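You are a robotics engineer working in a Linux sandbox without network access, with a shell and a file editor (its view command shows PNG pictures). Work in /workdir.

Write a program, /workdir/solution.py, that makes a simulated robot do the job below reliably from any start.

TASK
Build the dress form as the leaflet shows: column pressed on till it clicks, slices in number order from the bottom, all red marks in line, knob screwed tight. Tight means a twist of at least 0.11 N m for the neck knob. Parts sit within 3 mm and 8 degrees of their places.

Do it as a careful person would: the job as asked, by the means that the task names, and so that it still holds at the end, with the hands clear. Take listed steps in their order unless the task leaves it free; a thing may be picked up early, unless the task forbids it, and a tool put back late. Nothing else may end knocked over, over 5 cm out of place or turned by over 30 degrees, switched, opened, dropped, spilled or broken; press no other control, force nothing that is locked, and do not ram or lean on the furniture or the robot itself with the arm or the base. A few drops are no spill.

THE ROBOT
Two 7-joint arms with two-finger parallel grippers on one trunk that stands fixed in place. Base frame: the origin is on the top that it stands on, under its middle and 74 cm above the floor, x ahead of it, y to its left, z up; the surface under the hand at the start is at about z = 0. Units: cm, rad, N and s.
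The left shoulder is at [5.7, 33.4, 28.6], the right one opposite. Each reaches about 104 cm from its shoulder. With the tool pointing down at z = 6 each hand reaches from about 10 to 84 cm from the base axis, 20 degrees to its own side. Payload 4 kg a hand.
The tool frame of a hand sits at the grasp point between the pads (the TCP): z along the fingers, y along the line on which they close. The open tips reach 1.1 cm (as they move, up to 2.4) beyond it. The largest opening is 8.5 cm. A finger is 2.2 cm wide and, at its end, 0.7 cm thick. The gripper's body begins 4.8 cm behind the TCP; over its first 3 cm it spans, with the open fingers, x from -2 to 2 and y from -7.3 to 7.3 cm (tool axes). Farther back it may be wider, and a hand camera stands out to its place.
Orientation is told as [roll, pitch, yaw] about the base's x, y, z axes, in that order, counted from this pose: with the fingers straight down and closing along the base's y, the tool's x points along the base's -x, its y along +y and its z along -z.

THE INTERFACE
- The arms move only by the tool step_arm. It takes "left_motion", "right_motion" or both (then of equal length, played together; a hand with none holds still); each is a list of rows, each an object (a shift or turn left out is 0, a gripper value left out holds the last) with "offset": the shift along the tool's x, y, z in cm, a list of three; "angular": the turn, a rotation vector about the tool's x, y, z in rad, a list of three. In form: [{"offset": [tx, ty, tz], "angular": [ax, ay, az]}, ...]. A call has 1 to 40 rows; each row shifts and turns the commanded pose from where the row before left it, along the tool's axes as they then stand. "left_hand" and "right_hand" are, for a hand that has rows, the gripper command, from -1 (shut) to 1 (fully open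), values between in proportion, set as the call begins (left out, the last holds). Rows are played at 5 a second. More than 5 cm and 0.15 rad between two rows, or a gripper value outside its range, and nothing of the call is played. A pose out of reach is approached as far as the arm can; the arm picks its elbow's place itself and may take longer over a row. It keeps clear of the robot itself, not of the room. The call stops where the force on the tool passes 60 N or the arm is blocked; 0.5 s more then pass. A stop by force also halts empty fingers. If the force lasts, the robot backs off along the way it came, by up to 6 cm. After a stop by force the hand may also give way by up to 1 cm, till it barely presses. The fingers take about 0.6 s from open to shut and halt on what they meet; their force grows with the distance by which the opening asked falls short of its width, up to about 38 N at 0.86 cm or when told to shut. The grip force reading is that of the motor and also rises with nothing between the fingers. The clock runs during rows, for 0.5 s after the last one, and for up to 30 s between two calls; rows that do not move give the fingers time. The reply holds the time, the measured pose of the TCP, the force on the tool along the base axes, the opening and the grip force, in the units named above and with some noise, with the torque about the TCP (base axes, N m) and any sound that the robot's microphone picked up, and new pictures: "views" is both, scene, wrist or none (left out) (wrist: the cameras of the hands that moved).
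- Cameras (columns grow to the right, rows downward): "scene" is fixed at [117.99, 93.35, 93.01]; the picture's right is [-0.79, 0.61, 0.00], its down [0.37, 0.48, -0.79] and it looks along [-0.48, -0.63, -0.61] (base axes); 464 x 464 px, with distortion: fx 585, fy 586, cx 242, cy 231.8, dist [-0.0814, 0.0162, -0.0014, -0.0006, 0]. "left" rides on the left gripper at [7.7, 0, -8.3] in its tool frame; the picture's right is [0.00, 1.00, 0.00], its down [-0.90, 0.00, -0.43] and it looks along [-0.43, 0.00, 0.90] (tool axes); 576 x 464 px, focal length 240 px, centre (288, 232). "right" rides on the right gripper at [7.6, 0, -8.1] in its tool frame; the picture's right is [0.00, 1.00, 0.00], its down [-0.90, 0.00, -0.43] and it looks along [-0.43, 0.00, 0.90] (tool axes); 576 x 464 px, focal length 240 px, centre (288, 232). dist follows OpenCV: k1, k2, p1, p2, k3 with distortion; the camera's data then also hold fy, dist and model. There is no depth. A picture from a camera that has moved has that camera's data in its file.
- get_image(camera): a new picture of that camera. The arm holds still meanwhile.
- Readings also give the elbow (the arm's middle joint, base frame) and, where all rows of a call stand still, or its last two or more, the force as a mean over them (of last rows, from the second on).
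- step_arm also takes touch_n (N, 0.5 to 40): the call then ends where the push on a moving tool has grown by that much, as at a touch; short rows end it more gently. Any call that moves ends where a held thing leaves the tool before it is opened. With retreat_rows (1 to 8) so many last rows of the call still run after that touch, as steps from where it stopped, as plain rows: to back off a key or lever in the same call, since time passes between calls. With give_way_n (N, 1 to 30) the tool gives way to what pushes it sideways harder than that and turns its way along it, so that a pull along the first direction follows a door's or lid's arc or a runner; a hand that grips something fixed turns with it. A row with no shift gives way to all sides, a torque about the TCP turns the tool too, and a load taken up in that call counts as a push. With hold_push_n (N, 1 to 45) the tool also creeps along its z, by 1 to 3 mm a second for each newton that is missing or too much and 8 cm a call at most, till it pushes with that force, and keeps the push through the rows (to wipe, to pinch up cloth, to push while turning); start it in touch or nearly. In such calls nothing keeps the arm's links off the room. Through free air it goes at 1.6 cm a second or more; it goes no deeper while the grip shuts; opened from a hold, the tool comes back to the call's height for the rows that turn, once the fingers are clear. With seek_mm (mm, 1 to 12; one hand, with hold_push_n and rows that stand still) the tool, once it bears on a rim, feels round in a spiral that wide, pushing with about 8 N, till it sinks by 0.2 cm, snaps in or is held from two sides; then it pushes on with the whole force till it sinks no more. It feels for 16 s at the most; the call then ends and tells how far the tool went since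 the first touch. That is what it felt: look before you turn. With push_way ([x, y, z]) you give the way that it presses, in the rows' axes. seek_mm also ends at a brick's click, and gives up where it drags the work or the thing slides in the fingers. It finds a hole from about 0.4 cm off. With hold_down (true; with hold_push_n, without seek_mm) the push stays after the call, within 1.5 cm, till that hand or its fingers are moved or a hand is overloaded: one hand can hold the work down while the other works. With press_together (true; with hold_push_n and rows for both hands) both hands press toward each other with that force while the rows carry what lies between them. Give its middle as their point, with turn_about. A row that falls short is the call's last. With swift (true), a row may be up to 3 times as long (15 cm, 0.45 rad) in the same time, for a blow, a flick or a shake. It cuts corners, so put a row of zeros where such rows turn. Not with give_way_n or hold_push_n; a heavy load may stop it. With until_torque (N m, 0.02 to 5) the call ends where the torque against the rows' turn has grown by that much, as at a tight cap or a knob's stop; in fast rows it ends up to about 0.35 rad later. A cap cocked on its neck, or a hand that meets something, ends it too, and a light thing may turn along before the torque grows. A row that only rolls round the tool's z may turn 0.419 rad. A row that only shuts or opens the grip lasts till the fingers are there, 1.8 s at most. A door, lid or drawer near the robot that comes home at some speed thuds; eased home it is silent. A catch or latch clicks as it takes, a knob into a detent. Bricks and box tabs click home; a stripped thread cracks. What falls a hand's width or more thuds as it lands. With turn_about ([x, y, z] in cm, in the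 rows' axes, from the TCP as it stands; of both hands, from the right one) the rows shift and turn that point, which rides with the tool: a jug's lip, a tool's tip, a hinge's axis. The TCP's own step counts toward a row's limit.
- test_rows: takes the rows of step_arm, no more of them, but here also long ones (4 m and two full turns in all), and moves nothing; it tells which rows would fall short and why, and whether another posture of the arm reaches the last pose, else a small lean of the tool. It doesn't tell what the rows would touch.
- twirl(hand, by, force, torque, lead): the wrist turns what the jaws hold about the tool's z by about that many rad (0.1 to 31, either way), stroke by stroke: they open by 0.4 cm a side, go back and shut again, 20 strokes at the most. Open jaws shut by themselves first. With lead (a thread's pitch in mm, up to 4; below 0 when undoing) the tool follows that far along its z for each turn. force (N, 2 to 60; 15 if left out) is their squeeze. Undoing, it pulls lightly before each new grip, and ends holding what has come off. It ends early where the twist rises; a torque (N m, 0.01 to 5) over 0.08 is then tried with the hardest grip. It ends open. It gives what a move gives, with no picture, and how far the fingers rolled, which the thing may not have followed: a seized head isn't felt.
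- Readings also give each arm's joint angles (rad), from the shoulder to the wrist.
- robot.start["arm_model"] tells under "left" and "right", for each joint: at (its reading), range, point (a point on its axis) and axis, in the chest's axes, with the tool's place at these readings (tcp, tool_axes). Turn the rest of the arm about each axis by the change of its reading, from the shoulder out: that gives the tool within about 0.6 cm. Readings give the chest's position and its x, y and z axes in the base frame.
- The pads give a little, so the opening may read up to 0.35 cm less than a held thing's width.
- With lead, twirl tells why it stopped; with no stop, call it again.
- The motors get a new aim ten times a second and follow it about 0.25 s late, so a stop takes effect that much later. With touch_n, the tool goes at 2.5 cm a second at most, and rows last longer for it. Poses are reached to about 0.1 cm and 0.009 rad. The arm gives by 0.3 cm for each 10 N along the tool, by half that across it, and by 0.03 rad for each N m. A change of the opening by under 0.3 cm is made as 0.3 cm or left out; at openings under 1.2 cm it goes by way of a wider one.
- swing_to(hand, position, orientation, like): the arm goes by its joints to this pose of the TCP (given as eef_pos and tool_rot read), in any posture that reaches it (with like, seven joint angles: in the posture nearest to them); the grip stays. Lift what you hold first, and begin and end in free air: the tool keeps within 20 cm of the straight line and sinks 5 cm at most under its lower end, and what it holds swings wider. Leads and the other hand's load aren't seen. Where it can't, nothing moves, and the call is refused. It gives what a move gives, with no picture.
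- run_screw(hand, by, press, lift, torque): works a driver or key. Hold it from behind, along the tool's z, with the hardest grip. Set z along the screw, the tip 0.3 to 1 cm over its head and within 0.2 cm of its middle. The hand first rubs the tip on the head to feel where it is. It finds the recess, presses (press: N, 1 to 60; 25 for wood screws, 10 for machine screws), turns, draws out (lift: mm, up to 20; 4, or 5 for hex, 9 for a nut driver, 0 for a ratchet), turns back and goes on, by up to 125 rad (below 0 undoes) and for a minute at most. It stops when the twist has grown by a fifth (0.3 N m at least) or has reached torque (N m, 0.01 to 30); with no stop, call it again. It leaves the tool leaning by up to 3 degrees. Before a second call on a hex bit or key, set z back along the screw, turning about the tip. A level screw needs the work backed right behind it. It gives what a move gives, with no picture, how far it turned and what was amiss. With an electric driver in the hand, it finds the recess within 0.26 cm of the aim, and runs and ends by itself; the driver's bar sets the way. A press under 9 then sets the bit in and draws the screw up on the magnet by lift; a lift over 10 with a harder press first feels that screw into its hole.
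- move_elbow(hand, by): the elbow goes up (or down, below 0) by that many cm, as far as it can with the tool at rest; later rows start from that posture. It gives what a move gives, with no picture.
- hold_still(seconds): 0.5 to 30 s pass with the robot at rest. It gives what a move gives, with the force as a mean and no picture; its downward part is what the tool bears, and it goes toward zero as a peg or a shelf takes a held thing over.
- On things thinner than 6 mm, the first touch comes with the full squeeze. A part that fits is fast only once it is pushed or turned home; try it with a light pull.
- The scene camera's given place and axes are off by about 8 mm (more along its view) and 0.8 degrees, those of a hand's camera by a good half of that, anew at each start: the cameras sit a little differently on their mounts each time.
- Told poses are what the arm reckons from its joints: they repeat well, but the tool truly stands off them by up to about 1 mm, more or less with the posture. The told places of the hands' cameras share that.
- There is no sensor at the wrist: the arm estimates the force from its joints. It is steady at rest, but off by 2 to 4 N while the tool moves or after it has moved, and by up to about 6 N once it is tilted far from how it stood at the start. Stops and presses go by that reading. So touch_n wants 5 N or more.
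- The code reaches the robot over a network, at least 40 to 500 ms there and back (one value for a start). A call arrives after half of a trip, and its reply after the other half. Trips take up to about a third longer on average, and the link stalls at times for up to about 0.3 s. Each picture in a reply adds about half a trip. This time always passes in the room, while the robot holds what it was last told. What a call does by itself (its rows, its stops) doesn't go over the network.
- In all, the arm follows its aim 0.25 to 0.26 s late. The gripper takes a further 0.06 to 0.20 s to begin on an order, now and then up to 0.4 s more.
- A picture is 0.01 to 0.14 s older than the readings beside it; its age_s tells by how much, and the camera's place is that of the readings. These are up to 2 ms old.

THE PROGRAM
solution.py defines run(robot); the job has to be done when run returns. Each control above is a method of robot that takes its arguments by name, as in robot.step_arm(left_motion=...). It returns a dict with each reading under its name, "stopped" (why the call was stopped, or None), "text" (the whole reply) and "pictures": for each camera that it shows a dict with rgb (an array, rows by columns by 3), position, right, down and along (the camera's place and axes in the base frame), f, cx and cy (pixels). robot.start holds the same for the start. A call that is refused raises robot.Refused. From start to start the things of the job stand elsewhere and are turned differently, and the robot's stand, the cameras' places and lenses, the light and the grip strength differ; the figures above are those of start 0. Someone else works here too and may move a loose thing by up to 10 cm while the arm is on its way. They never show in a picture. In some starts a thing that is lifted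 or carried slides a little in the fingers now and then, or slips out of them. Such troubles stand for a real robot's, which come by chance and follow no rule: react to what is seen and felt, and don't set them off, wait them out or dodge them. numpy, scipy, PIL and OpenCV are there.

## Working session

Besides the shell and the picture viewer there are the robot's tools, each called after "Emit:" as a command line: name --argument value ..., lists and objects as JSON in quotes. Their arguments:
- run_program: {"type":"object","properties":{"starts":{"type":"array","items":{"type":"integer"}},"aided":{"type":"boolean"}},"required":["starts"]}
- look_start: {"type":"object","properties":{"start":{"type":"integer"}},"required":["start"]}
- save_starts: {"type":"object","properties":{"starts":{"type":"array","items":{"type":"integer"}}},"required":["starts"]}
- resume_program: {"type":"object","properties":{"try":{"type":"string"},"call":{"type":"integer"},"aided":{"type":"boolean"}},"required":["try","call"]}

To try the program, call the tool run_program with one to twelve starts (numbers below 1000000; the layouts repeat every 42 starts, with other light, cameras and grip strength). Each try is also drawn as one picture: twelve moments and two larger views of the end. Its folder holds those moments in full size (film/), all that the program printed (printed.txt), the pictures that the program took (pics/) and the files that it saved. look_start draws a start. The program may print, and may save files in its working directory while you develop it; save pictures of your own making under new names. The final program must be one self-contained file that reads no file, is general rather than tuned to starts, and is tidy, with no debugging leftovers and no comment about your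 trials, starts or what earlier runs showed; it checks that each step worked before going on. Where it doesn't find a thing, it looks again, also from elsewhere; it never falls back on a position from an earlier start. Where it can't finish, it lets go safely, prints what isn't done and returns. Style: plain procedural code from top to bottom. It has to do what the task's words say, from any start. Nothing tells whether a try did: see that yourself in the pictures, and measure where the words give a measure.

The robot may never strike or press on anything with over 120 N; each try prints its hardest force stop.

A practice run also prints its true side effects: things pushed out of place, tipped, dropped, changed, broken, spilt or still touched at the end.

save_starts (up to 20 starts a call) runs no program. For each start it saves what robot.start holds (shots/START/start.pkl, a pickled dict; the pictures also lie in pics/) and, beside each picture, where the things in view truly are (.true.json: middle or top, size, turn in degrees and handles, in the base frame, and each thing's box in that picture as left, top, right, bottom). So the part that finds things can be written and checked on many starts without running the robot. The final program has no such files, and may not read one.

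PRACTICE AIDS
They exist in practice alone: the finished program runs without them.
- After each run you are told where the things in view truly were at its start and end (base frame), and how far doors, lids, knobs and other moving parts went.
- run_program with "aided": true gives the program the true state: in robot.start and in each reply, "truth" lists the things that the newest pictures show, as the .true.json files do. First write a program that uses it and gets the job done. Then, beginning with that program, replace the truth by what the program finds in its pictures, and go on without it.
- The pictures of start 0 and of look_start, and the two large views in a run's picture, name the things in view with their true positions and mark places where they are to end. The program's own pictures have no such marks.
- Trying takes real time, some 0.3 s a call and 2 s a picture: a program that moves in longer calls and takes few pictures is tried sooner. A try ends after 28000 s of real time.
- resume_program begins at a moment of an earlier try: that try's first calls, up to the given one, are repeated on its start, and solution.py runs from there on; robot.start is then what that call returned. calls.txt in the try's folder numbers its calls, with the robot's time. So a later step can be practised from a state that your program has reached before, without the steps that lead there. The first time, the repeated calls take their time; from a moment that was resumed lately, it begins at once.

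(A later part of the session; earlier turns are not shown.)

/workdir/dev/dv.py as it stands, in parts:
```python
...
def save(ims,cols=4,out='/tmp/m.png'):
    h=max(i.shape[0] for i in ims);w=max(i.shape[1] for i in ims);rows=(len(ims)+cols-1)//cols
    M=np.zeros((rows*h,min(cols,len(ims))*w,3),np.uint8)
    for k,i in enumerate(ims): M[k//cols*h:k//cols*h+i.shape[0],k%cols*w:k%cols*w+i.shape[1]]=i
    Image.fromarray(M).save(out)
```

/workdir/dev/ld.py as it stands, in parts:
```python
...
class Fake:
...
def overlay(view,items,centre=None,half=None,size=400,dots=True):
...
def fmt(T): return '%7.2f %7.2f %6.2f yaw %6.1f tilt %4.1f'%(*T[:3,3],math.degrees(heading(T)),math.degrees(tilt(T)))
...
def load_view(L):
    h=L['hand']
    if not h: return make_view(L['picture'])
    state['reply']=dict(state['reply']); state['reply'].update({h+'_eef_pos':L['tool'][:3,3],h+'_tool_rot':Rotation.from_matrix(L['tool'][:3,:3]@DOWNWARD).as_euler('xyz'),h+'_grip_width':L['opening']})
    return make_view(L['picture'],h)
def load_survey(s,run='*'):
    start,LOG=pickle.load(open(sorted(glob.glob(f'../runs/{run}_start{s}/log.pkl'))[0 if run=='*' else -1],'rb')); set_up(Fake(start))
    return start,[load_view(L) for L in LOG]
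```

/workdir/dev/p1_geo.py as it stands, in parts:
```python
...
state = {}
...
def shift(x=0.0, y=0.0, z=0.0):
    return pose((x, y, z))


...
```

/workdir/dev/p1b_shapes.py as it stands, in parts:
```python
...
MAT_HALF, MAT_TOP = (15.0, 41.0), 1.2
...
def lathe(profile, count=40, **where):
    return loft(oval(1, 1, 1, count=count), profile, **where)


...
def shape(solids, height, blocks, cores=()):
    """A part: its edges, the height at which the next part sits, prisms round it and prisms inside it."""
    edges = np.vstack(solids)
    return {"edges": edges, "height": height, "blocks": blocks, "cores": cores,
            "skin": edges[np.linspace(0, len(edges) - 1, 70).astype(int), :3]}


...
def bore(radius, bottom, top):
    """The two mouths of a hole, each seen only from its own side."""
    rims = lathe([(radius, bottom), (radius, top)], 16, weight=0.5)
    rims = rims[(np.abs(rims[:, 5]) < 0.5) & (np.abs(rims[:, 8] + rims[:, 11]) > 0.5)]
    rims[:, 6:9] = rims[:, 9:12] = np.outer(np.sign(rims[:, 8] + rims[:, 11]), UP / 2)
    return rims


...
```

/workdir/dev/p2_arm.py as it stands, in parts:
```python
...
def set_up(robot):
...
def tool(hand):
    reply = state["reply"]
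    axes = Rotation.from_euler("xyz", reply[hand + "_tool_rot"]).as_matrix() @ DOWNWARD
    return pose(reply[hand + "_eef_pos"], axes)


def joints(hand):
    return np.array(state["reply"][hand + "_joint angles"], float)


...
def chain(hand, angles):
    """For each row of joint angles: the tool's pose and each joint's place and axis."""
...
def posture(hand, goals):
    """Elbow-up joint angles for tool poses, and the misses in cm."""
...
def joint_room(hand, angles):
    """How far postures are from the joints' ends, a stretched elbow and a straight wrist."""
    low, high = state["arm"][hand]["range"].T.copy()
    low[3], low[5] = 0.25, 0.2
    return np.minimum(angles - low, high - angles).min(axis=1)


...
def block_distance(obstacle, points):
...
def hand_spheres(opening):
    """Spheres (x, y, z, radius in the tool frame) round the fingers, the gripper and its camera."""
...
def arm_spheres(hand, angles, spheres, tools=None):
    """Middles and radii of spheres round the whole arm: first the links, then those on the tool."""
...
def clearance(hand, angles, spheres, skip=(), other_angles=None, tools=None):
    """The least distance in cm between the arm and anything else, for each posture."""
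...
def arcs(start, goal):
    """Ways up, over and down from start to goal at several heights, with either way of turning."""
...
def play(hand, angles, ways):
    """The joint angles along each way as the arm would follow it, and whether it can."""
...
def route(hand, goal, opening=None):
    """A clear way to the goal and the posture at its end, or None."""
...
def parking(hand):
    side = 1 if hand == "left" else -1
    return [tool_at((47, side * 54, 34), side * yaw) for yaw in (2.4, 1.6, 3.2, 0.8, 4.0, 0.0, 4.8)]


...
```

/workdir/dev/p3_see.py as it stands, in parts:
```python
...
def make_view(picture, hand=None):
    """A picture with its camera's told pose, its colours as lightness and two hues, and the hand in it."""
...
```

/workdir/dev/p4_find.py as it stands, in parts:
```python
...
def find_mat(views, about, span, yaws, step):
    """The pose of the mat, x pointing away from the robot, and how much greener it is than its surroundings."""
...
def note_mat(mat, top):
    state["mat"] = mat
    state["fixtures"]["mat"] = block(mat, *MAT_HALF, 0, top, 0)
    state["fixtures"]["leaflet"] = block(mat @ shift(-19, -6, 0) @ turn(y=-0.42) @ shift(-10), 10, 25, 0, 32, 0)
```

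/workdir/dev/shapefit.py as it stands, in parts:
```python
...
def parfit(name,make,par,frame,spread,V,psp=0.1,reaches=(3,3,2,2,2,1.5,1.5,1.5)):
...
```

```bash
cd /workdir; cat runs/009_start0/printed.txt | cut -c1-400 | head -40; ls runs/009_start0 runs/009_start5; cat dev/dv.py
```

```text
   0.0 no glide left [-0.69  0.61 -1.3   1.67  0.6   1.33  2.43] [47. 54. 34.]
  14.2 no glide left [ 0.13  0.28  0.03  1.7  -0.01  1.16  3.04] [47. 54. 34.]
  14.2 no glide left [ 0.13  0.28  0.03  1.7  -0.01  1.16  3.04] [47.8 46.  25.7]
  14.2 no glide left [ 0.13  0.28  0.03  1.7  -0.01  1.16  3.04] [57.3 49.4 26.1]
  14.2 no glide left [ 0.13  0.28  0.03  1.7  -0.01  1.16  3.04] [59.8 42.8 25.7]
  14.2 no glide left [ 0.13  0.28  0.03  1.7  -0.01  1.16  3.04] [47.8 41.3 25.2]
  14.2 no glide left [ 0.13  0.28  0.03  1.7  -0.01  1.16  3.04] [47.8 50.7 25.2]
  14.2 no glide left [ 0.13  0.28  0.03  1.7  -0.01  1.16  3.04] [51.2 42.6 26.1]
  14.2 no glide left [ 0.13  0.28  0.03  1.7  -0.01  1.16  3.04] [37.5 32.2 25.7]
  14.2 no glide left [ 0.13  0.28  0.03  1.7  -0.01  1.16  3.04] [37.5 27.5 25.2]
  14.2 no glide left [ 0.13  0.28  0.03  1.7  -0.01  1.16  3.04] [37.5 36.9 25.2]
  14.2 no glide left [ 0.13  0.28  0.03  1.7  -0.01  1.16  3.04] [40.9 28.8 26.1]
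  14.2 no glide left [ 0.13  0.28  0.03  1.7  -0.01  1.16  3.04] [40.9 35.6 26.1]
  14.2 no glide left [ 0.13  0.28  0.03  1.7  -0.01  1.16  3.04] [42.3 32.2 26.5]
  14.2 no glide left [ 0.13  0.28  0.03  1.7  -0.01  1.16  3.04] [50.2 16.  25.7]
  14.2 no glide left [ 0.13  0.28  0.03  1.7  -0.01  1.16  3.04] [59.7 12.6 26.1]
  14.2 no glide left [ 0.13  0.28  0.03  1.7  -0.01  1.16  3.04] [63.1 16.  25.7]
  14.2 no glide left [ 0.13  0.28  0.03  1.7  -0.01  1.16  3.04] [62.2 19.2 25.7]
  14.2 no glide left [ 0.13  0.28  0.03  1.7  -0.01  1.16  3.04] [50.2 11.3 25.2]
  14.2 no glide left [ 0.13  0.28  0.03  1.7  -0.01  1.16  3.04] [50.2 20.7 25.2]
  14.2 no glide left [ 0.13  0.28  0.03  1.7  -0.01  1.16  3.04] [56.9  8.1 15.7]
  14.2 no glide left [ 0.13  0.28  0.03  1.7  -0.01  1.16  3.04] [54.1  8.1 16.7]
  14.2 no glide left [ 0.13  0.28  0.03  1.7  -0.01  1.16  3.04] [54.9  6.1 16.3]
  14.2 no glide left [ 0.13  0.28  0.03  1.7  -0.01  1.16  3.04] [56.9  5.4 15.4]
  14.2 no glide left [ 0.13  0.28  0.03  1.7  -0.01  1.16  3.04] [56.  11.3 15.7]
  14.2 no glide left [ 0.13  0.28  0.03  1.7  -0.01  1.16  3.04] [51.1  8.1 17.1]
  14.2 no glide left [ 0.13  0.28  0.03  1.7  -0.01  1.16  3.04] [47.2 13.7 15.7]
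  14.2 no glide left [ 0.13  0.28  0.03  1.7  -0.01  1.16  3.04] [45.3 11.7 15.8]
  14.2 no glide left [ 0.13  0.28  0.03  1.7  -0.01  1.16  3.04] [47.2 10.8 16.5]
  14.2 no glide left [ 0.13  0.28  0.03  1.7  -0.01  1.16  3.04] [49.3 11.7 16.7]
  14.2 no glide left [ 0.13  0.28  0.03  1.7  -0.01  1.16  3.04] [50.  13.7 16.1]
  14.2 no glide left [ 0.13  0.28  0.03  1.7  -0.01  1.16  3.04] [47.2 16.3 14.3]
  14.2 no glide left [ 0.13  0.28  0.03  1.7  -0.01  1.16  3.04] [47.2  2.5 15.7]
  14.2 no glide left [ 0.13  0.28  0.03  1.7  -0.01  1.16  3.04] [45.3  4.5 15.8]
  14.2 no glide left [ 0.13  0.28  0.03  1.7  -0.01  1.16  3.04] [47.2  5.3 16.5]
  14.2 no glide left [ 0.13  0.28  0.03  1.7  -0.01  1.16  3.04] [44.6  2.5 14.8]
  14.2 no glide left [ 0.13  0.28  0.03  1.7  -0.01  1.16  3.04] [49.3  4.5 16.7]
  14.2 no glide left [ 0.13  0.28  0.03  1.7  -0.01  1.16  3.04] [45.4  0.7 14.2]
  14.2 no glide left [ 0.13  0.28  0.03  1.7  -0.01  1.16  3.04] [47. 54. 34.]
  30.8 no glide left [ 0.13  0.28  0.03  1.7  -0.01  1.16  3.04] [47. 54. 34.]
runs/009_start0:
calls.txt
film
film.png
log.pkl
pics
printed.txt
solution.py

runs/009_start5:
calls.txt
close.pkl
film
film.png
log.pkl
pics
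printed.txt
solution.py
import json,pickle,glob,numpy as np,cv2
from PIL import Image
def loadpic(f):
    p=json.load(open(f[:-4]+'.json'))
    for k in ('position','right','down','along','dist'):
        if k in p: p[k]=np.array(p[k],float)
    p['rgb']=np.array(Image.open(f).convert('RGB'))
    return p
def proj(p,X):
    d=X-p['position']; x=d@p['right'];y=d@p['down'];z=d@p['along']
    x=x/z;y=y/z
    if 'dist' in p:
        k1,k2,p1,p2,k3=p['dist'];r2=x*x+y*y;g=1+k1*r2+k2*r2*r2+k3*r2**3
        x,y=x*g+2*p1*x*y+p2*(r2+2*x*x),y*g+p1*(r2+2*y*y)+2*p2*x*y
    return np.stack([p['f']*x+p['cx'],p.get('fy',p['f'])*y+p['cy']],-1)
def plane(p,o,u,v,ur,vr,res,grid=1.0):
    a,b=np.meshgrid(np.arange(ur[0],ur[1],res),np.arange(vr[0],vr[1],res))
    X=np.array(o)+a[...,None]*np.array(u)+b[...,None]*np.array(v)
    m=proj(p,X).astype(np.float32)
    im=cv2.remap(p['rgb'],m[...,0]-0.5,m[...,1]-0.5,cv2.INTER_CUBIC)
    if grid:
        for i in np.arange(np.ceil(ur[0]/grid),ur[1]/grid):
            for j in np.arange(np.ceil(vr[0]/grid),vr[1]/grid):
                c=(int((i*grid-ur[0])/res+.5),int((j*grid-vr[0])/res+.5))
                cv2.circle(im,c,2 if (i%5==0 and j%5==0) else 1,(255,0,0) if i==0 or j==0 else (0,200,255),-1)
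    return im
def save(ims,cols=4,out='/tmp/m.png'):
    h=max(i.shape[0] for i in ims);w=max(i.shape[1] for i in ims);rows=(len(ims)+cols-1)//cols
    M=np.zeros((rows*h,min(cols,len(ims))*w,3),np.uint8)
    for k,i in enumerate(ims): M[k//cols*h:k//cols*h+i.shape[0],k%cols*w:k%cols*w+i.shape[1]]=i
    Image.fromarray(M).save(out)
```

View /workdir/start0/pics/000_scene.png

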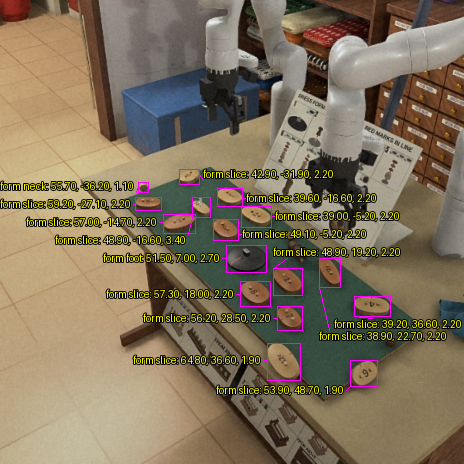

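```bash
cd /workdir; head -12 runs/009_start0/calls.txt | cut -c1-400; cat > dev/t22.py <<'EOF'
exec(open('/workdir/dev/ld.py').read())
start,V=load_survey(0,'009')
set_up(Fake(start))
view = make_view(start["pictures"]["scene"])
mat, contrast = find_mat([view], shift(50), 40, np.arange(-1.57, 1.57, 0.05), 1.0)
note_mat(find_mat([view], mat, 3, np.arange(-0.05, 0.051, 0.01), 0.3)[0], 7)
print(fmt(state['mat']))
h='left'
print(state['arm'][h]['range'])
print(clearance(h,joints(h)[None],hand_spheres(8.5)))
for g in parking(h):
    print(route(h,g) is not None, posture(h,g[None]))
q=np.array([ 0.13,0.28,0.03,1.7,-0.01,1.16,3.04])
print(fmt(chain(h,q[None])[0][0]), joint_room(h,q[None]), clearance(h,q[None],hand_spheres(8.5)))
EOF
cd dev; OMP_NUM_THREADS=1 python3 t22.py
```

```text
1 4.0 s move_elbow
2 12.8 s step_arm
3 14.2 s step_arm
4 14.4 s get_image
5 15.2 s get_image
6 30.8 s step_arm
7 31.0 s get_image
8 33.7 s step_arm
9 33.9 s get_image
10 36.8 s step_arm
11 36.9 s get_image
12 39.4 s step_arm
  48.46    8.13   0.00 yaw   -1.1 tilt  0.0
[[-3.054  3.054]
 [-2.199  2.199]
 [-3.054  3.054]
 [ 0.035  2.531]
 [-3.054  3.054]
 [-2.042  2.042]
 [-3.054  3.054]]
[1.233]
False (array([[-0.476,  0.359, -0.   ,  1.308,  0.   ,  1.475,  1.218]]), array([0.]))
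False (array([[-0.476,  0.359, -0.   ,  1.308,  0.   ,  1.475,  2.018]]), array([0.]))
False (array([[-0.476,  0.359,  0.   ,  1.307,  0.   ,  1.475,  0.418]]), array([0.]))
False (array([[-0.476,  0.358, -0.   ,  1.308,  0.   ,  1.475,  2.818]]), array([0.]))
False (array([[-0.476,  0.359, -0.   ,  1.307,  0.   ,  1.475, -0.382]]), array([0.]))
False (array([[-0.476,  0.359,  0.   ,  1.308,  0.   ,  1.475, -2.665]]), array([0.]))
False (array([[-0.477,  0.359, -0.   ,  1.307,  0.   ,  1.475, -1.182]]), array([0.]))
  46.31   28.51  25.52 yaw -179.7 tilt 179.9 [0.014] [1.237]
```

```bash
cd /workdir/dev; cat >> t22.py <<'EOF'
ways=arcs(tool(h),parking(h)[0]); tr,good=play(h,joints(h),ways); print(good)
for way,track in list(zip(ways[good],tr[good]))[:6]:
    print(clearance(h,track,hand_spheres(8.5),tools=way).round(1))
m,r=arm_spheres(h,joints(h)[None],hand_spheres(8.5))
for n,o in state['fixtures'].items(): d=block_distance(o,m[0])-r; print(n,d.min(),d.argmin(),m[0][d.argmin()])
EOF
OMP_NUM_THREADS=1 python3 t22.py | tail -22
```

```text
False (array([[-0.476,  0.359, -0.   ,  1.308,  0.   ,  1.475,  1.218]]), array([0.]))
False (array([[-0.476,  0.359, -0.   ,  1.308,  0.   ,  1.475,  2.018]]), array([0.]))
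False (array([[-0.476,  0.359,  0.   ,  1.307,  0.   ,  1.475,  0.418]]), array([0.]))
False (array([[-0.476,  0.358, -0.   ,  1.308,  0.   ,  1.475,  2.818]]), array([0.]))
False (array([[-0.476,  0.359, -0.   ,  1.307,  0.   ,  1.475, -0.382]]), array([0.]))
False (array([[-0.476,  0.359,  0.   ,  1.308,  0.   ,  1.475, -2.665]]), array([0.]))
False (array([[-0.477,  0.359, -0.   ,  1.307,  0.   ,  1.475, -1.182]]), array([0.]))
  46.31   28.51  25.52 yaw -179.7 tilt 179.9 [0.014] [1.237]
[ True  True  True  True  True  True  True  True  True  True  True  True  True  True  True  True False False False False False False  True False  True False  True False False
 False False False False False False False False False False False False False False False False False False False False False False False False False False False False False
 False False]
[1.2 1.2 1.2 1.2 1.2 1.2 1.2 1.2 1.2 1.2 1.2 1.2 1.2 1.2 1.2 1.2 1.2 1.2 1.2 1.2 1.2 1.2 1.2 1.2 1.2 1.2 1.2 1.2 1.2 1.2 1.2 1.2 1.2 1.2 1.2]
[1.2 1.2 1.2 1.2 1.2 1.2 1.2 1.2 1.2 1.2 1.2 1.2 1.2 1.2 1.2 1.2 1.2 1.2 1.2 1.2 1.2 1.2 1.2 1.2 1.2 1.2 1.2 1.2 1.2 1.2 1.2 1.2 1.2 1.2 1.2]
[1.2 1.2 1.2 1.2 1.2 1.2 1.2 1.2 1.2 1.2 1.2 1.2 1.2 1.2 1.2 1.2 1.2 1.2 1.2 1.2 1.2 1.2 1.2 1.2 1.2 1.2 1.2 1.2 1.2 1.2 1.2 1.2 1.2 1.2 1.2]
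[1.2 1.2 1.2 1.2 1.2 1.2 1.2 1.2 1.2 1.2 1.2 1.2 1.3 1.3 1.3 1.3 1.3 1.3 1.3 1.2 1.2 1.2 1.2 1.2 1.2 1.2 1.2 1.2 1.2 1.2 1.2 1.2 1.2 1.2 1.2]
[1.2 1.2 1.2 1.2 1.2 1.2 1.2 1.2 1.2 1.2 1.1 1.1 1.1 1.  1.  1.  1.  0.9 1.  1.  1.  1.  1.  1.1 1.1 1.1 1.1 1.1 1.1 1.2 1.2 1.2 1.2 1.2 1.2]
[1.2 1.2 1.2 1.2 1.2 1.2 1.2 1.2 1.2 1.2 1.2 1.2 1.2 1.2 1.2 1.2 1.2 1.2 1.2 1.2 1.2 1.2 1.2 1.2 1.2 1.2 1.2 1.2 1.2 1.2 1.2 1.2 1.2 1.2 1.2]
left base 3.0599999999999987 0 [ 5.66 33.42 28.56]
right base 56.712524197026646 0 [ 5.66 33.42 28.56]
table 23.060000000000002 0 [ 5.66 33.42 28.56]
mat 17.347148911788388 58 [45.408 33.207 24.377]
leaflet 1.2332769363627518 0 [ 5.66 33.42 28.56]
```

```bash
cd /workdir/dev; cat > t23.py <<'EOF'
exec(open('/workdir/dev/ld.py').read())
def load_close(s):
    start,V=load_survey(s,'009')
    out,st=pickle.load(open(f'../runs/009_start{s}/close.pkl','rb')); state.update(st); note_mat(st['mat'],MAT_TOP)
    return V,{n:[load_view(L) for L in Ls] for n,Ls in out.items()}
if __name__=='__main__':
    ims=[]
    for s in map(int,sys.argv[2:]):
        V,C=load_close(s)
        n=sys.argv[1]
        print(s,fmt(state['parts'][n]['pose']),state['parts'][n]['score'])
        for v in (C[n]+C[n])[:5]: ims.append(overlay(v,[(n,state['parts'][n]['pose'])],size=280,dots=False))
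    save(ims,5)
EOF
OMP_NUM_THREADS=1 python3 t23.py neck 5 13 16 18 19; cp /tmp/m.png /tmp/m1.png;  OMP_NUM_THREADS=1 python3 t23.py collar 5 13 18; cp /tmp/m.png /tmp/m2.png; OMP_NUM_THREADS=1 python3 t23.py knob 5 13 18
```

```text
5   49.27  -33.82   1.21 yaw  -22.5 tilt  0.2 0.763529353696276
13   63.36  -25.59   1.20 yaw   34.7 tilt  0.4 0.8479823519174963
16   64.50  -37.60   0.96 yaw   80.5 tilt 88.9 0.6594503055117958
18   77.39  -13.26   1.19 yaw  -68.0 tilt  0.3 0.8479362651857287
19   61.58  -32.98   1.20 yaw   10.4 tilt  0.1 0.5915409397706435
5   42.94    1.96   2.13 yaw    0.3 tilt  0.4 0.6679792904121609
13   37.73    6.97   2.12 yaw    0.4 tilt  0.5 0.7651109007474666
18   39.52   -7.13   2.10 yaw    0.3 tilt  0.4 0.8093943532117981
5   62.32   47.83   1.18 yaw -132.9 tilt 90.9 0.642177118059563
13   52.37   52.70   1.16 yaw  108.1 tilt 92.2 0.6220425288583318
18   18.24   31.69  -0.00 yaw    3.8 tilt  0.2 0.870951221742514
```

View /tmp/m1.png

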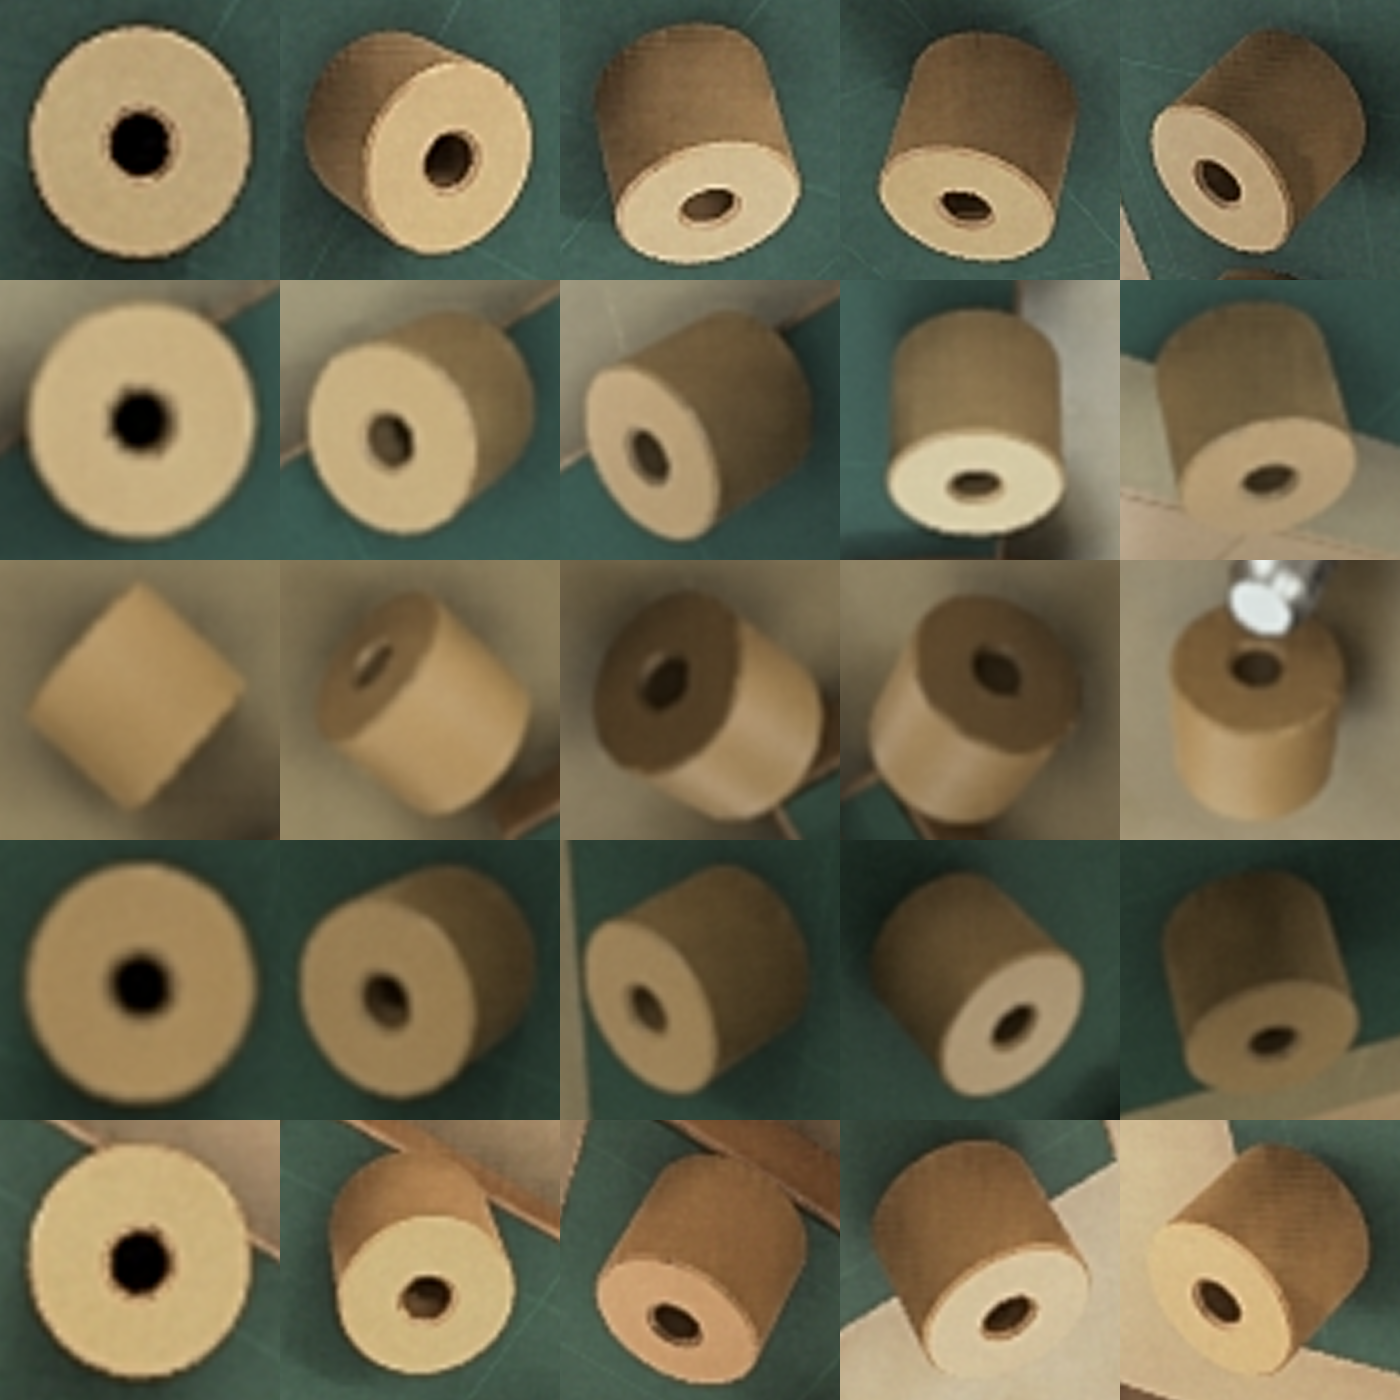

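View /tmp/m2.png

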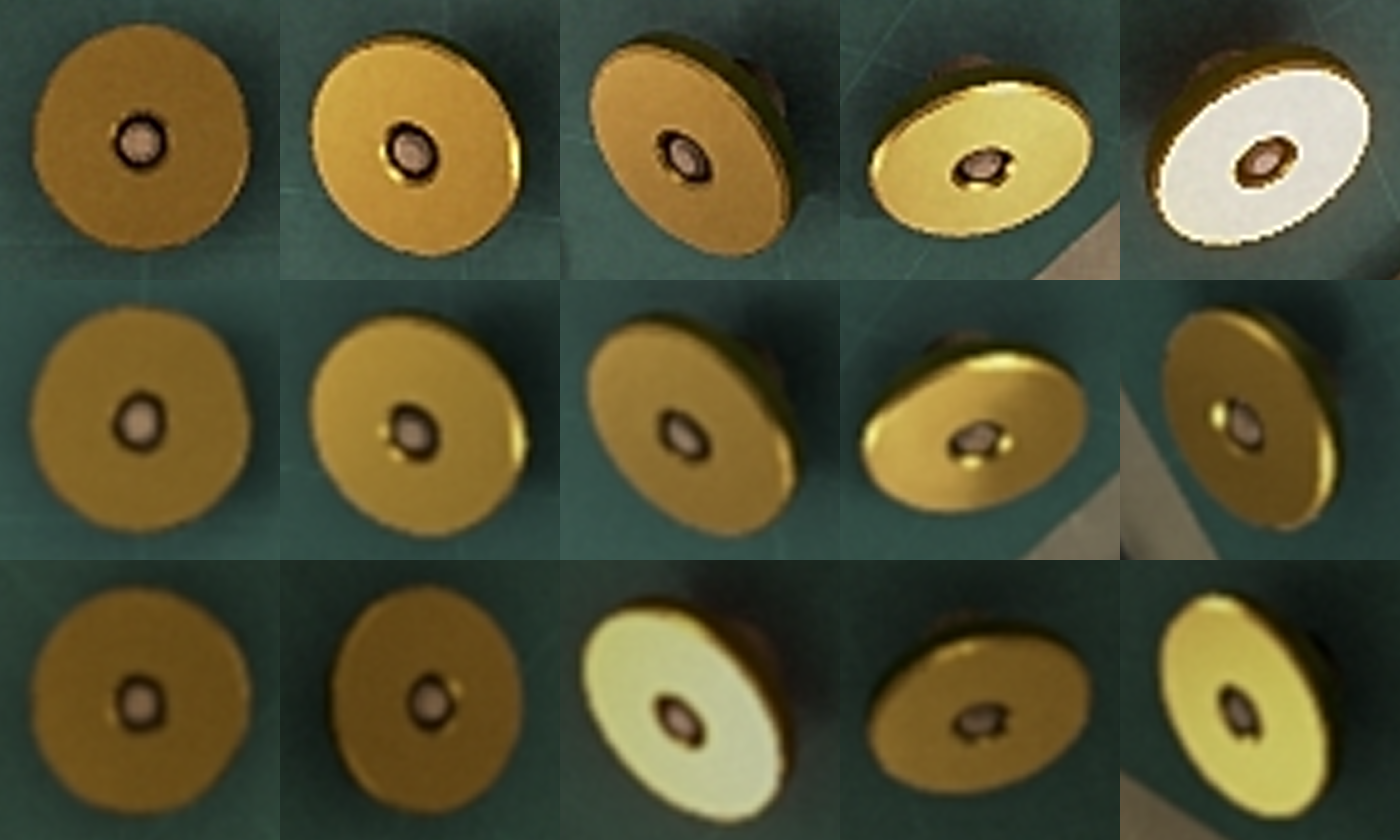

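View /tmp/m.png

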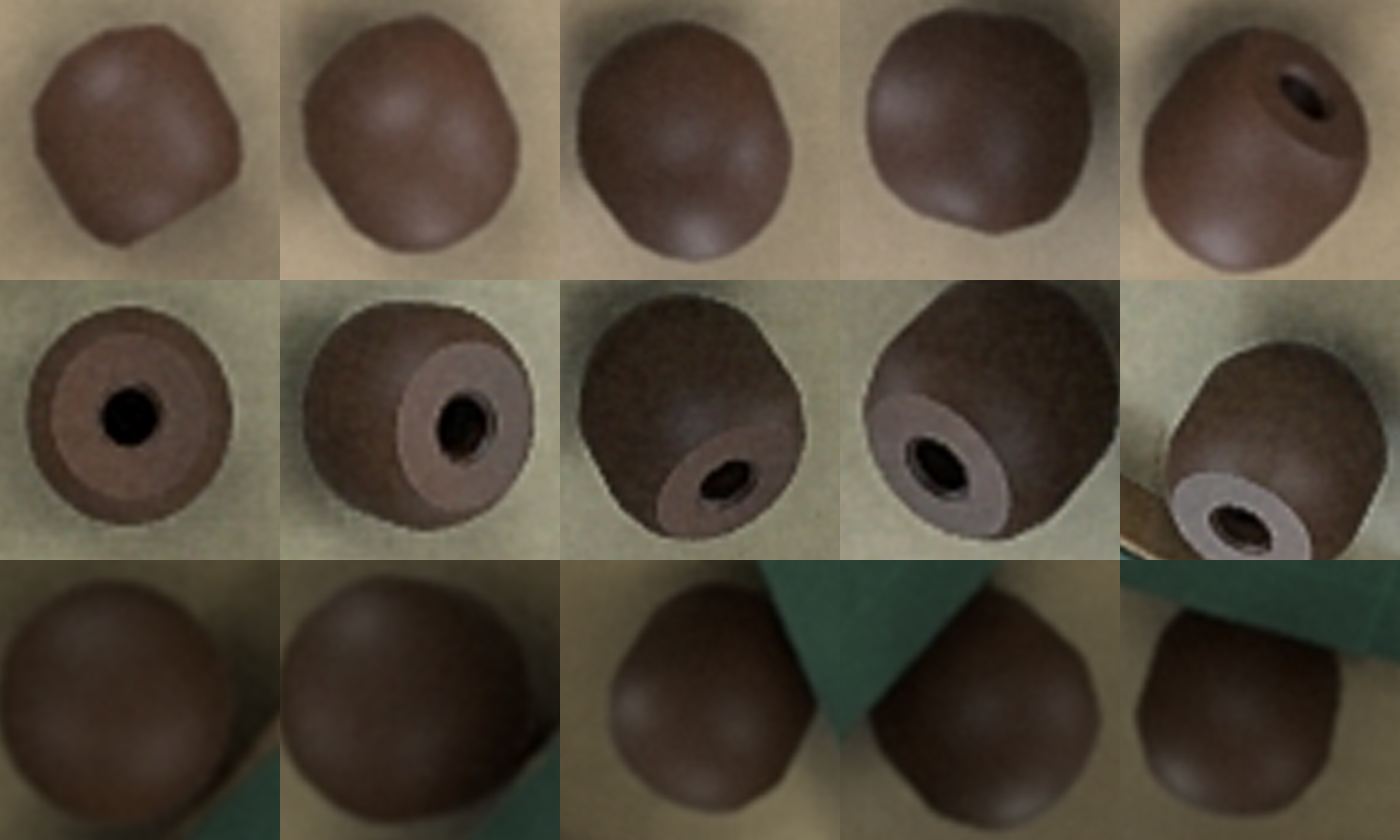

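```bash
cd /workdir/dev; cat > t24.py <<'EOF'
__name__='x'
exec(open('t23.py').read())
V,C=load_close(16)
ims=[C['neck'][4]['picture']['rgb'],C['neck'][0]['picture']['rgb']]
V,C=load_close(19)
print(fmt(state['parts']['column']['pose']))
ims+=[overlay(v,[('column',state['parts']['column']['pose'])],size=464,half=70) for v in C['column']]
save(ims,2)
EOF
OMP_NUM_THREADS=1 python3 t24.py
```

```text
  67.76   -4.64   1.59 yaw  123.1 tilt 82.6
```

View /tmp/m.png

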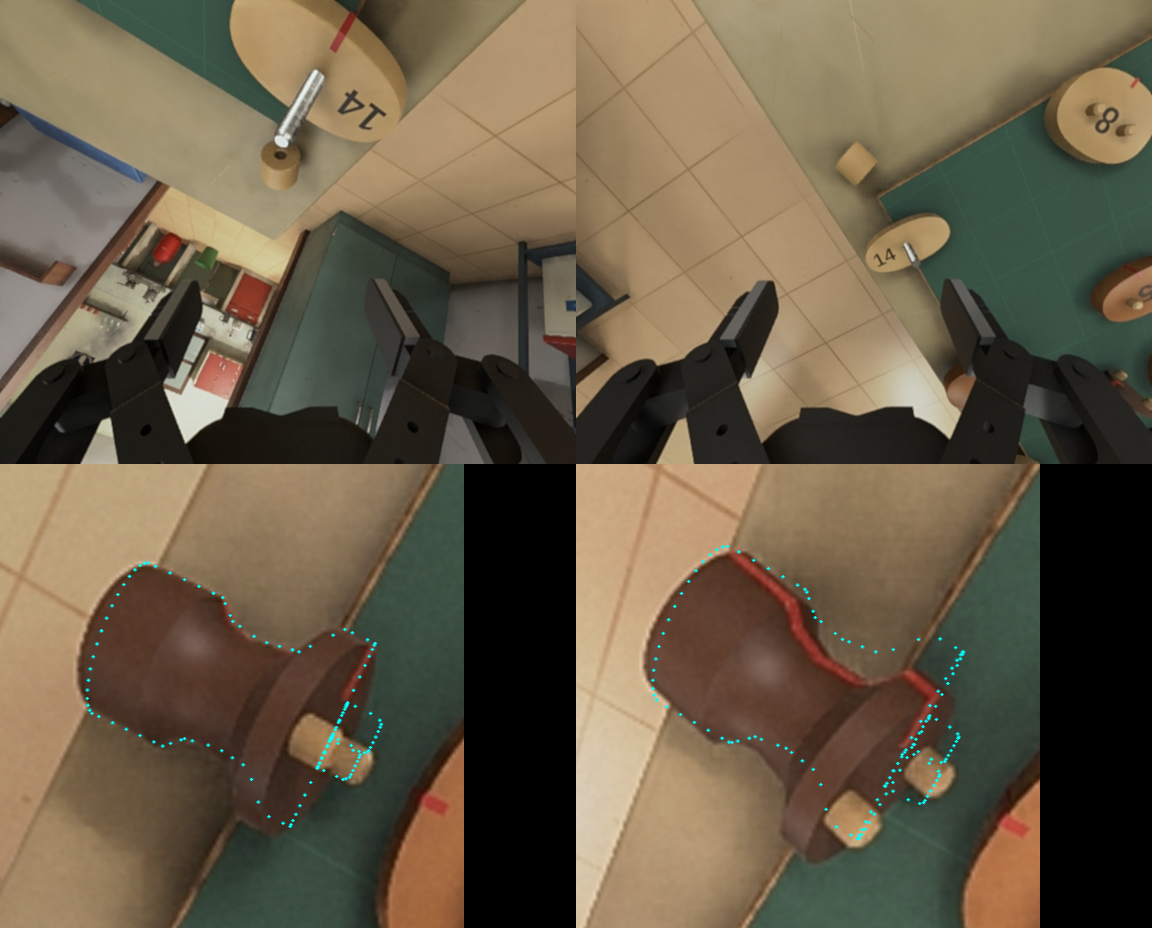

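```bash
cd /workdir/dev; cat shapefit.py | head -50; python3 - <<'EOF'
import json,glob
for s in range(20):
    fs=glob.glob(f'/workdir/shots/{s}/pics/*.true.json')+glob.glob(f'/workdir/shots/{s}/*.true.json')
    seen={}
    for f in fs:
        d=json.load(open(f))
        d=d if isinstance(d,list) else d.get('things',d)
        for t in d:
            if t['name']!='form slice': seen[t['name']]=t
    print(s,[(n[5:],t['centre'],t['yaw'],t.get('tilt')) for n,t in seen.items()])
print(seen)
EOF
```

```text
def shapefit(V,items,iters=4):
    # items: (number, frame, prior6, list of view idx)
    nI=len(items); fr=[i[1] for i in items]
    sz={k:np.array(v,float) for k,v in SLICE_SIZES.items()}; power=2.35
    TR={1:(8.2,5.1),2:(8.8,5.5),3:(8.4,5.4),4:(7.7,4.8),5:(6.8,4.4),6:(6,4),7:(6.3,4.3),8:(6.8,4.8),9:(7.3,5.4),10:(7.6,5.8),11:(7.9,5.3),12:(8.6,4.6),13:(9.2,3.8),14:(6.6,3.2)}
    oM=6*nI;oV=oM+12;oS=oV+6*len(V);oG=oS+42;N=oG+6
    tot=np.zeros(N)
    sp=np.concatenate([i[2] for i in items]+[np.repeat([.5,.012],3)]*2+[np.repeat([.04,.001],3)]*len(V)+[np.full(42,.2),[.3,.5,.5,.05,.05,.05]])
    for it in range(iters):
        for k in sz: SLICE_SIZES[k]=tuple(sz[k]); SHAPES[SLICES[k-1]]=slice_shape(k,power)
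        H=np.diag(sp**-2.);g=-tot/sp**2; rs=[]
        for k in sz:
            for vec,val in (([2,0,0],TR[k][0]),([0,1,1],TR[k][1])):
                c=oS+3*(k-1)+np.arange(3);vec=np.array(vec,float)
                H[np.ix_(c,c)]+=np.outer(vec,vec)/.03**2; g[c]+=vec*(val-vec@sz[k])/.03**2
        for j,(k,_,_,vi) in enumerate(items):
            for v in vi:
                view=dict(V[v],told=nudged(V[v]['told'],tot[oV+6*v:][:6])); h=HANDS.index(view['hand'])
                pts,n,w=visible_edges(view,SLICES[k-1],fr[j])
                if len(pts)<10: continue
                px,sl,sc=slopes(view,fr[j],pts,n); off,cl=nearest_edges(view,px,n,2)
                peg=(np.abs(pts[:,0])<1.7)&(np.abs(pts[:,1])<.5); body=~peg
                a,f,b=sz[k]; d=np.where(pts[:,1]<0,f,b)
                u,vv=np.abs(pts[:,0]/a)+1e-6,np.abs(pts[:,1]/d)+1e-6
                radial=np.sum(sl[:,:2]*pts[:,:2],1)
                dn=-(u**power*np.log(u)+vv**power*np.log(vv))/power
                sx=np.sign(pts[:,0])*(k<14); rad=unit(pts[:,:2]-np.c_[sx*PEG_OFFSET,0*sx])
                top=body&(pts[:,2]>1.19)
                A=np.c_[sl,sc,sc,sl[:,0]*pts[:,0]/a*body,sl[:,1]*pts[:,1]/f*body*(pts[:,1]<0),sl[:,1]*pts[:,1]/b*body*(pts[:,1]>0),
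                        radial*dn*body,np.sign(radial)*top,sl[:,0]*sx*peg,np.sum(sl[:,:2]*rad,1)*peg,sl[:,2]*(pts[:,2]<.01)]
                c=np.r_[6*j+np.arange(6),oM+6*h+np.arange(6),oV+6*v+np.arange(6),oS+3*(k-1)+np.arange(3),oG,oG+1+h,oG+3,oG+4,oG+5]
                r=off-A[:,-4:]@tot[c[-4:]]
                W=w*cl/(1+(r/.5)**2)**2*4
                H[np.ix_(c,c)]+=(A.T*W)@A; g[c]+=(A.T*W)@r; rs+=list(r[top])
        st=np.linalg.solve(H,g); tot+=st
        fr=[nudged(f,st[6*j:][:6]) for j,f in enumerate(fr)]
        for h,hand in enumerate(HANDS): state['mount'][hand]=nudged(state['mount'][hand],st[oM+6*h:][:6])
        for k in sz: sz[k]=sz[k]+st[oS+3*(k-1):][:3]
        power+=st[oG]
    print('power',power,'bias,pegoff,pegr,bottom',tot[oG+1:],'mad',np.median(np.abs(rs)))
    print({k:tuple(float(round(x,2)) for x in v) for k,v in sz.items()})
    print('view sway',tot[oV:oS].reshape(-1,6).std(0))
    return fr
def parfit(name,make,par,frame,spread,V,psp=0.1,reaches=(3,3,2,2,2,1.5,1.5,1.5)):
    par=np.array(par,float)+np.arange(len(par))*0.0013;n=len(par);tot=np.zeros(6+n+3*len(V)); sp=np.r_[spread,np.full(n,psp),np.full(3*len(V),.03)]
    for reach in reaches:
        SHAPES[name]=make(par); E=SHAPES[name]['edges'][:,:3]
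        dE=[]
        for k in range(n):
            for eps in (1e-4,-1e-4):
0 [('foot', [51.5, 7.0, 2.7], 90.0, 0), ('neck', [55.7, -36.2, 1.1], -22.0, 90)]
1 [('foot', [49.6, 10.1, 2.7], 158.0, 0), ('neck', [80.5, -18.5, 1.1], -137.0, 90)]
2 [('foot', [45.6, 6.0, 2.7], 135.0, 0), ('neck', [64.9, -29.1, 2.2], 161.0, 0)]
3 [('foot', [56.5, 12.0, 2.7], 90.0, 0), ('neck', [61.8, -26.8, 2.2], -41.0, 0)]
4 [('foot', [49.1, 2.5, 2.7], 135.0, 0), ('neck', [73.4, 0.2, 1.1], -50.0, 90)]
5 [('foot', [56.5, 2.0, 2.7], 90.0, 0), ('neck', [49.2, -33.8, 2.2], -136.0, 0)]
6 [('foot', [51.5, 7.0, 2.7], 90.0, 0), ('neck', [60.4, -35.6, 1.1], -1.0, 90)]
7 [('foot', [51.5, 7.0, 2.7], 90.0, 0), ('neck', [61.6, -31.4, 2.2], -75.0, 0)]
8 [('foot', [51.5, 7.0, 2.7], 90.0, 0), ('neck', [40.9, -25.6, 2.2], -46.0, 0)]
9 [('foot', [45.6, 6.0, 2.7], 135.0, 0), ('neck', [72.8, 0.1, 1.1], -39.0, 90)]
10 [('foot', [51.5, 7.0, 2.7], 90.0, 0), ('neck', [63.6, -27.5, 2.2], 32.0, 0)]
11 [('foot', [56.5, 2.0, 2.7], 90.0, 0), ('neck', [66.8, -28.7, 2.2], 4.0, 0)]
12 [('foot', [49.1, 2.5, 2.7], 135.0, 0), ('neck', [78.2, -19.7, 2.2], 56.0, 0)]
13 [('foot', [51.5, 7.0, 2.7], 90.0, 0), ('neck', [63.4, -25.6, 2.2], 32.0, 0)]
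14 [('foot', [56.5, 2.0, 2.7], 90.0, 0), ('neck', [60.4, -34.4, 2.2], -74.0, 0)]
15 [('foot', [56.6, 1.4, 2.7], 90.0, 0), ('neck', [61.1, -41.7, 1.1], -175.0, 90)]
16 [('foot', [51.5, 7.0, 2.7], 90.0, 0), ('neck', [64.1, -36.9, 1.1], -163.0, 90)]
17 [('foot', [56.5, 2.0, 2.7], 90.0, 0), ('neck', [65.4, -38.6, 2.2], -31.0, 0)]
18 [('foot', [49.1, 2.5, 2.7], 135.0, 0), ('neck', [77.3, -13.4, 2.2], -4.0, 0)]
19 [('foot', [51.5, 7.0, 2.7], 90.0, 0), ('neck', [61.5, -33.0, 2.2], -172.0, 0)]
{'form foot': {'name': 'form foot', 'centre': [51.5, 7.0, 2.7], 'size': [9.6, 9.6, 3.0], 'yaw': 90.0, 'tilt': 0, 'foot_top_z': [1.2, 4.2], 'box': [158, 220, 214, 269]}, 'form neck': {'name': 'form neck', 'centre': [61.5, -33.0, 2.2], 'size': [2.4, 2.3, 2.0], 'yaw': -172.0, 'tilt': 0, 'foot_top_z': [1.2, 3.2]}}
```

```bash
cd /workdir/dev; sed -n 46,80p shapefit.py; cat > t25.py <<'EOF'
__name__='x'
exec(open('t23.py').read()); exec(open('shapefit.py').read())
ims=[]
for s in (5,13,16,18,19):
    V,C=load_close(s)
    mk=lambda p: shape([lathe([(p[0],0),(p[1],p[2])],32),bore(p[3],0,p[2])],2.0,[])
    r=parfit('neck',mk,[1.2,1.2,2.0,.35],state['parts']['neck']['pose'],[.1,.1,.1,.05,.05,.01],C['neck'])
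    print(s,r)
    mk=lambda p: shape([lathe([(p[0],0),(p[0],p[1]),(p[2],p[3])],32),bore(p[4],0,p[3])],2.0,[])
    r=parfit('collar',mk,[1.35,.25,1.25,.35,.35],state['parts']['collar']['pose'],[.1,.1,.1,.02,.02,.01],C['collar'])
    print(s,r)
EOF
OMP_NUM_THREADS=1 python3 t25.py 2>&1 | grep -v '^ *\[' | cut -c1-200; ls /workdir/pics | head; ls /workdir/runs/002*/pics | head -20
```

```text
    for reach in reaches:
        SHAPES[name]=make(par); E=SHAPES[name]['edges'][:,:3]
        dE=[]
        for k in range(n):
            for eps in (1e-4,-1e-4):
                e=make(par+eps*np.eye(n)[k])['edges'][:,:3]
                if len(e)==len(E): break
            dE.append((e-E)/eps)
        idx={tuple(p):i for i,p in enumerate(E)}
        H=np.diag(sp**-2.);g=-tot/sp**2
        for v,view in enumerate(V):
            view=dict(view,told=view['told']@shift(*tot[6+n+3*v:][:3]))
            pts,nr,w=visible_edges(view,name,frame)
            ii=[idx[tuple(p)] for p in pts]
            px,sl,sc=slopes(view,frame,pts,nr); off,cl=nearest_edges(view,px,nr,reach)
            A=np.c_[sl,np.array([np.sum(sl[:,:3]*d[ii],1) for d in dE]).T,sc[:,:3]]
            c=np.r_[np.arange(6+n),6+n+3*v+np.arange(3)]
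            W=w*cl/(1+(off/(reach*.5))**2)**2*4
            H[np.ix_(c,c)]+=(A.T*W)@A; g[c]+=(A.T*W)@off
        st=np.linalg.solve(H,g);tot+=st;frame=nudged(frame,st[:6]);par+=st[6:6+n]
    SHAPES[name]=make(par)
    print(name,par.round(2),fmt(frame),[round(agreement(name,frame,[v]),2) for v in V])
    return frame
neck [1.2  1.19 1.88 0.33]   49.27  -33.81   1.31 yaw  -22.5 tilt  0.2 [np.float64(0.95), np.float64(0.9), np.float64(0.89), np.float64(0.87), np.float64(0.85)]
5 [[  0.924   0.382   0.003  49.27 ]
collar [1.3  0.27 1.32 0.35 0.35]   42.91    1.99   2.18 yaw    0.3 tilt  0.4 [np.float64(0.91), np.float64(0.73), np.float64(0.81), np.float64(0.65), np.float64(0.8)]
5 [[ 1.    -0.006  0.002 42.915]
neck [1.19 1.18 1.91 0.32]   63.35  -25.59   1.27 yaw   34.7 tilt  0.7 [np.float64(0.84), np.float64(0.86), np.float64(0.78), np.float64(0.68), np.float64(0.6)]
13 [[  0.822  -0.569  -0.011  63.349]
collar [1.3  0.14 1.35 0.29 0.35]   37.75    6.99   2.16 yaw    0.3 tilt  0.5 [np.float64(0.71), np.float64(0.78), np.float64(0.59), np.float64(0.55), np.float64(0.6)]
13 [[ 1.    -0.006  0.009 37.748]
neck [1.18 1.16 1.95 0.34]   64.47  -37.62   1.11 yaw   64.6 tilt 89.4 [np.float64(0.86), np.float64(0.83), np.float64(0.85), np.float64(0.69), np.float64(0.69)]
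16 [[  0.006  -0.957  -0.29   64.475]
collar [1.3  0.07 1.35 0.18 0.34]   37.82    7.15   2.29 yaw    0.3 tilt  0.8 [np.float64(0.88), np.float64(0.81), np.float64(0.67), np.float64(0.26), np.float64(0.62)]
16 [[ 1.    -0.006  0.014 37.816]
neck [1.2  1.2  1.89 0.31]   77.39  -13.27   1.30 yaw  -68.0 tilt  0.7 [np.float64(0.84), np.float64(0.92), np.float64(0.84), np.float64(0.74), np.float64(0.8)]
18 [[  0.375   0.927  -0.003  77.39 ]
collar [1.3  0.2  1.34 0.34 0.35]   39.53   -7.14   2.17 yaw    0.3 tilt  0.3 [np.float64(0.89), np.float64(0.7), np.float64(0.6), np.float64(0.55), np.float64(0.48)]
18 [[ 1.    -0.005  0.003 39.53 ]
neck [1.19 1.2  1.89 0.32]   61.57  -32.96   1.29 yaw   10.5 tilt  0.3 [np.float64(0.95), np.float64(0.86), np.float64(0.57), np.float64(0.64), np.float64(0.72)]
19 [[  0.983  -0.182  -0.001  61.569]
collar [1.31 0.18 1.34 0.31 0.35]   37.89    7.03   2.16 yaw    0.4 tilt  0.4 [np.float64(0.88), np.float64(0.71), np.float64(0.72), np.float64(0.64), np.float64(0.83)]
19 [[ 1.    -0.006  0.008 37.893]
000_left.json
000_left.png
000_right.json
000_right.png
000_scene.json
000_scene.png
004_right.json
004_right.png
006_right.json
006_right.png
008_right.json
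008_right.png
```

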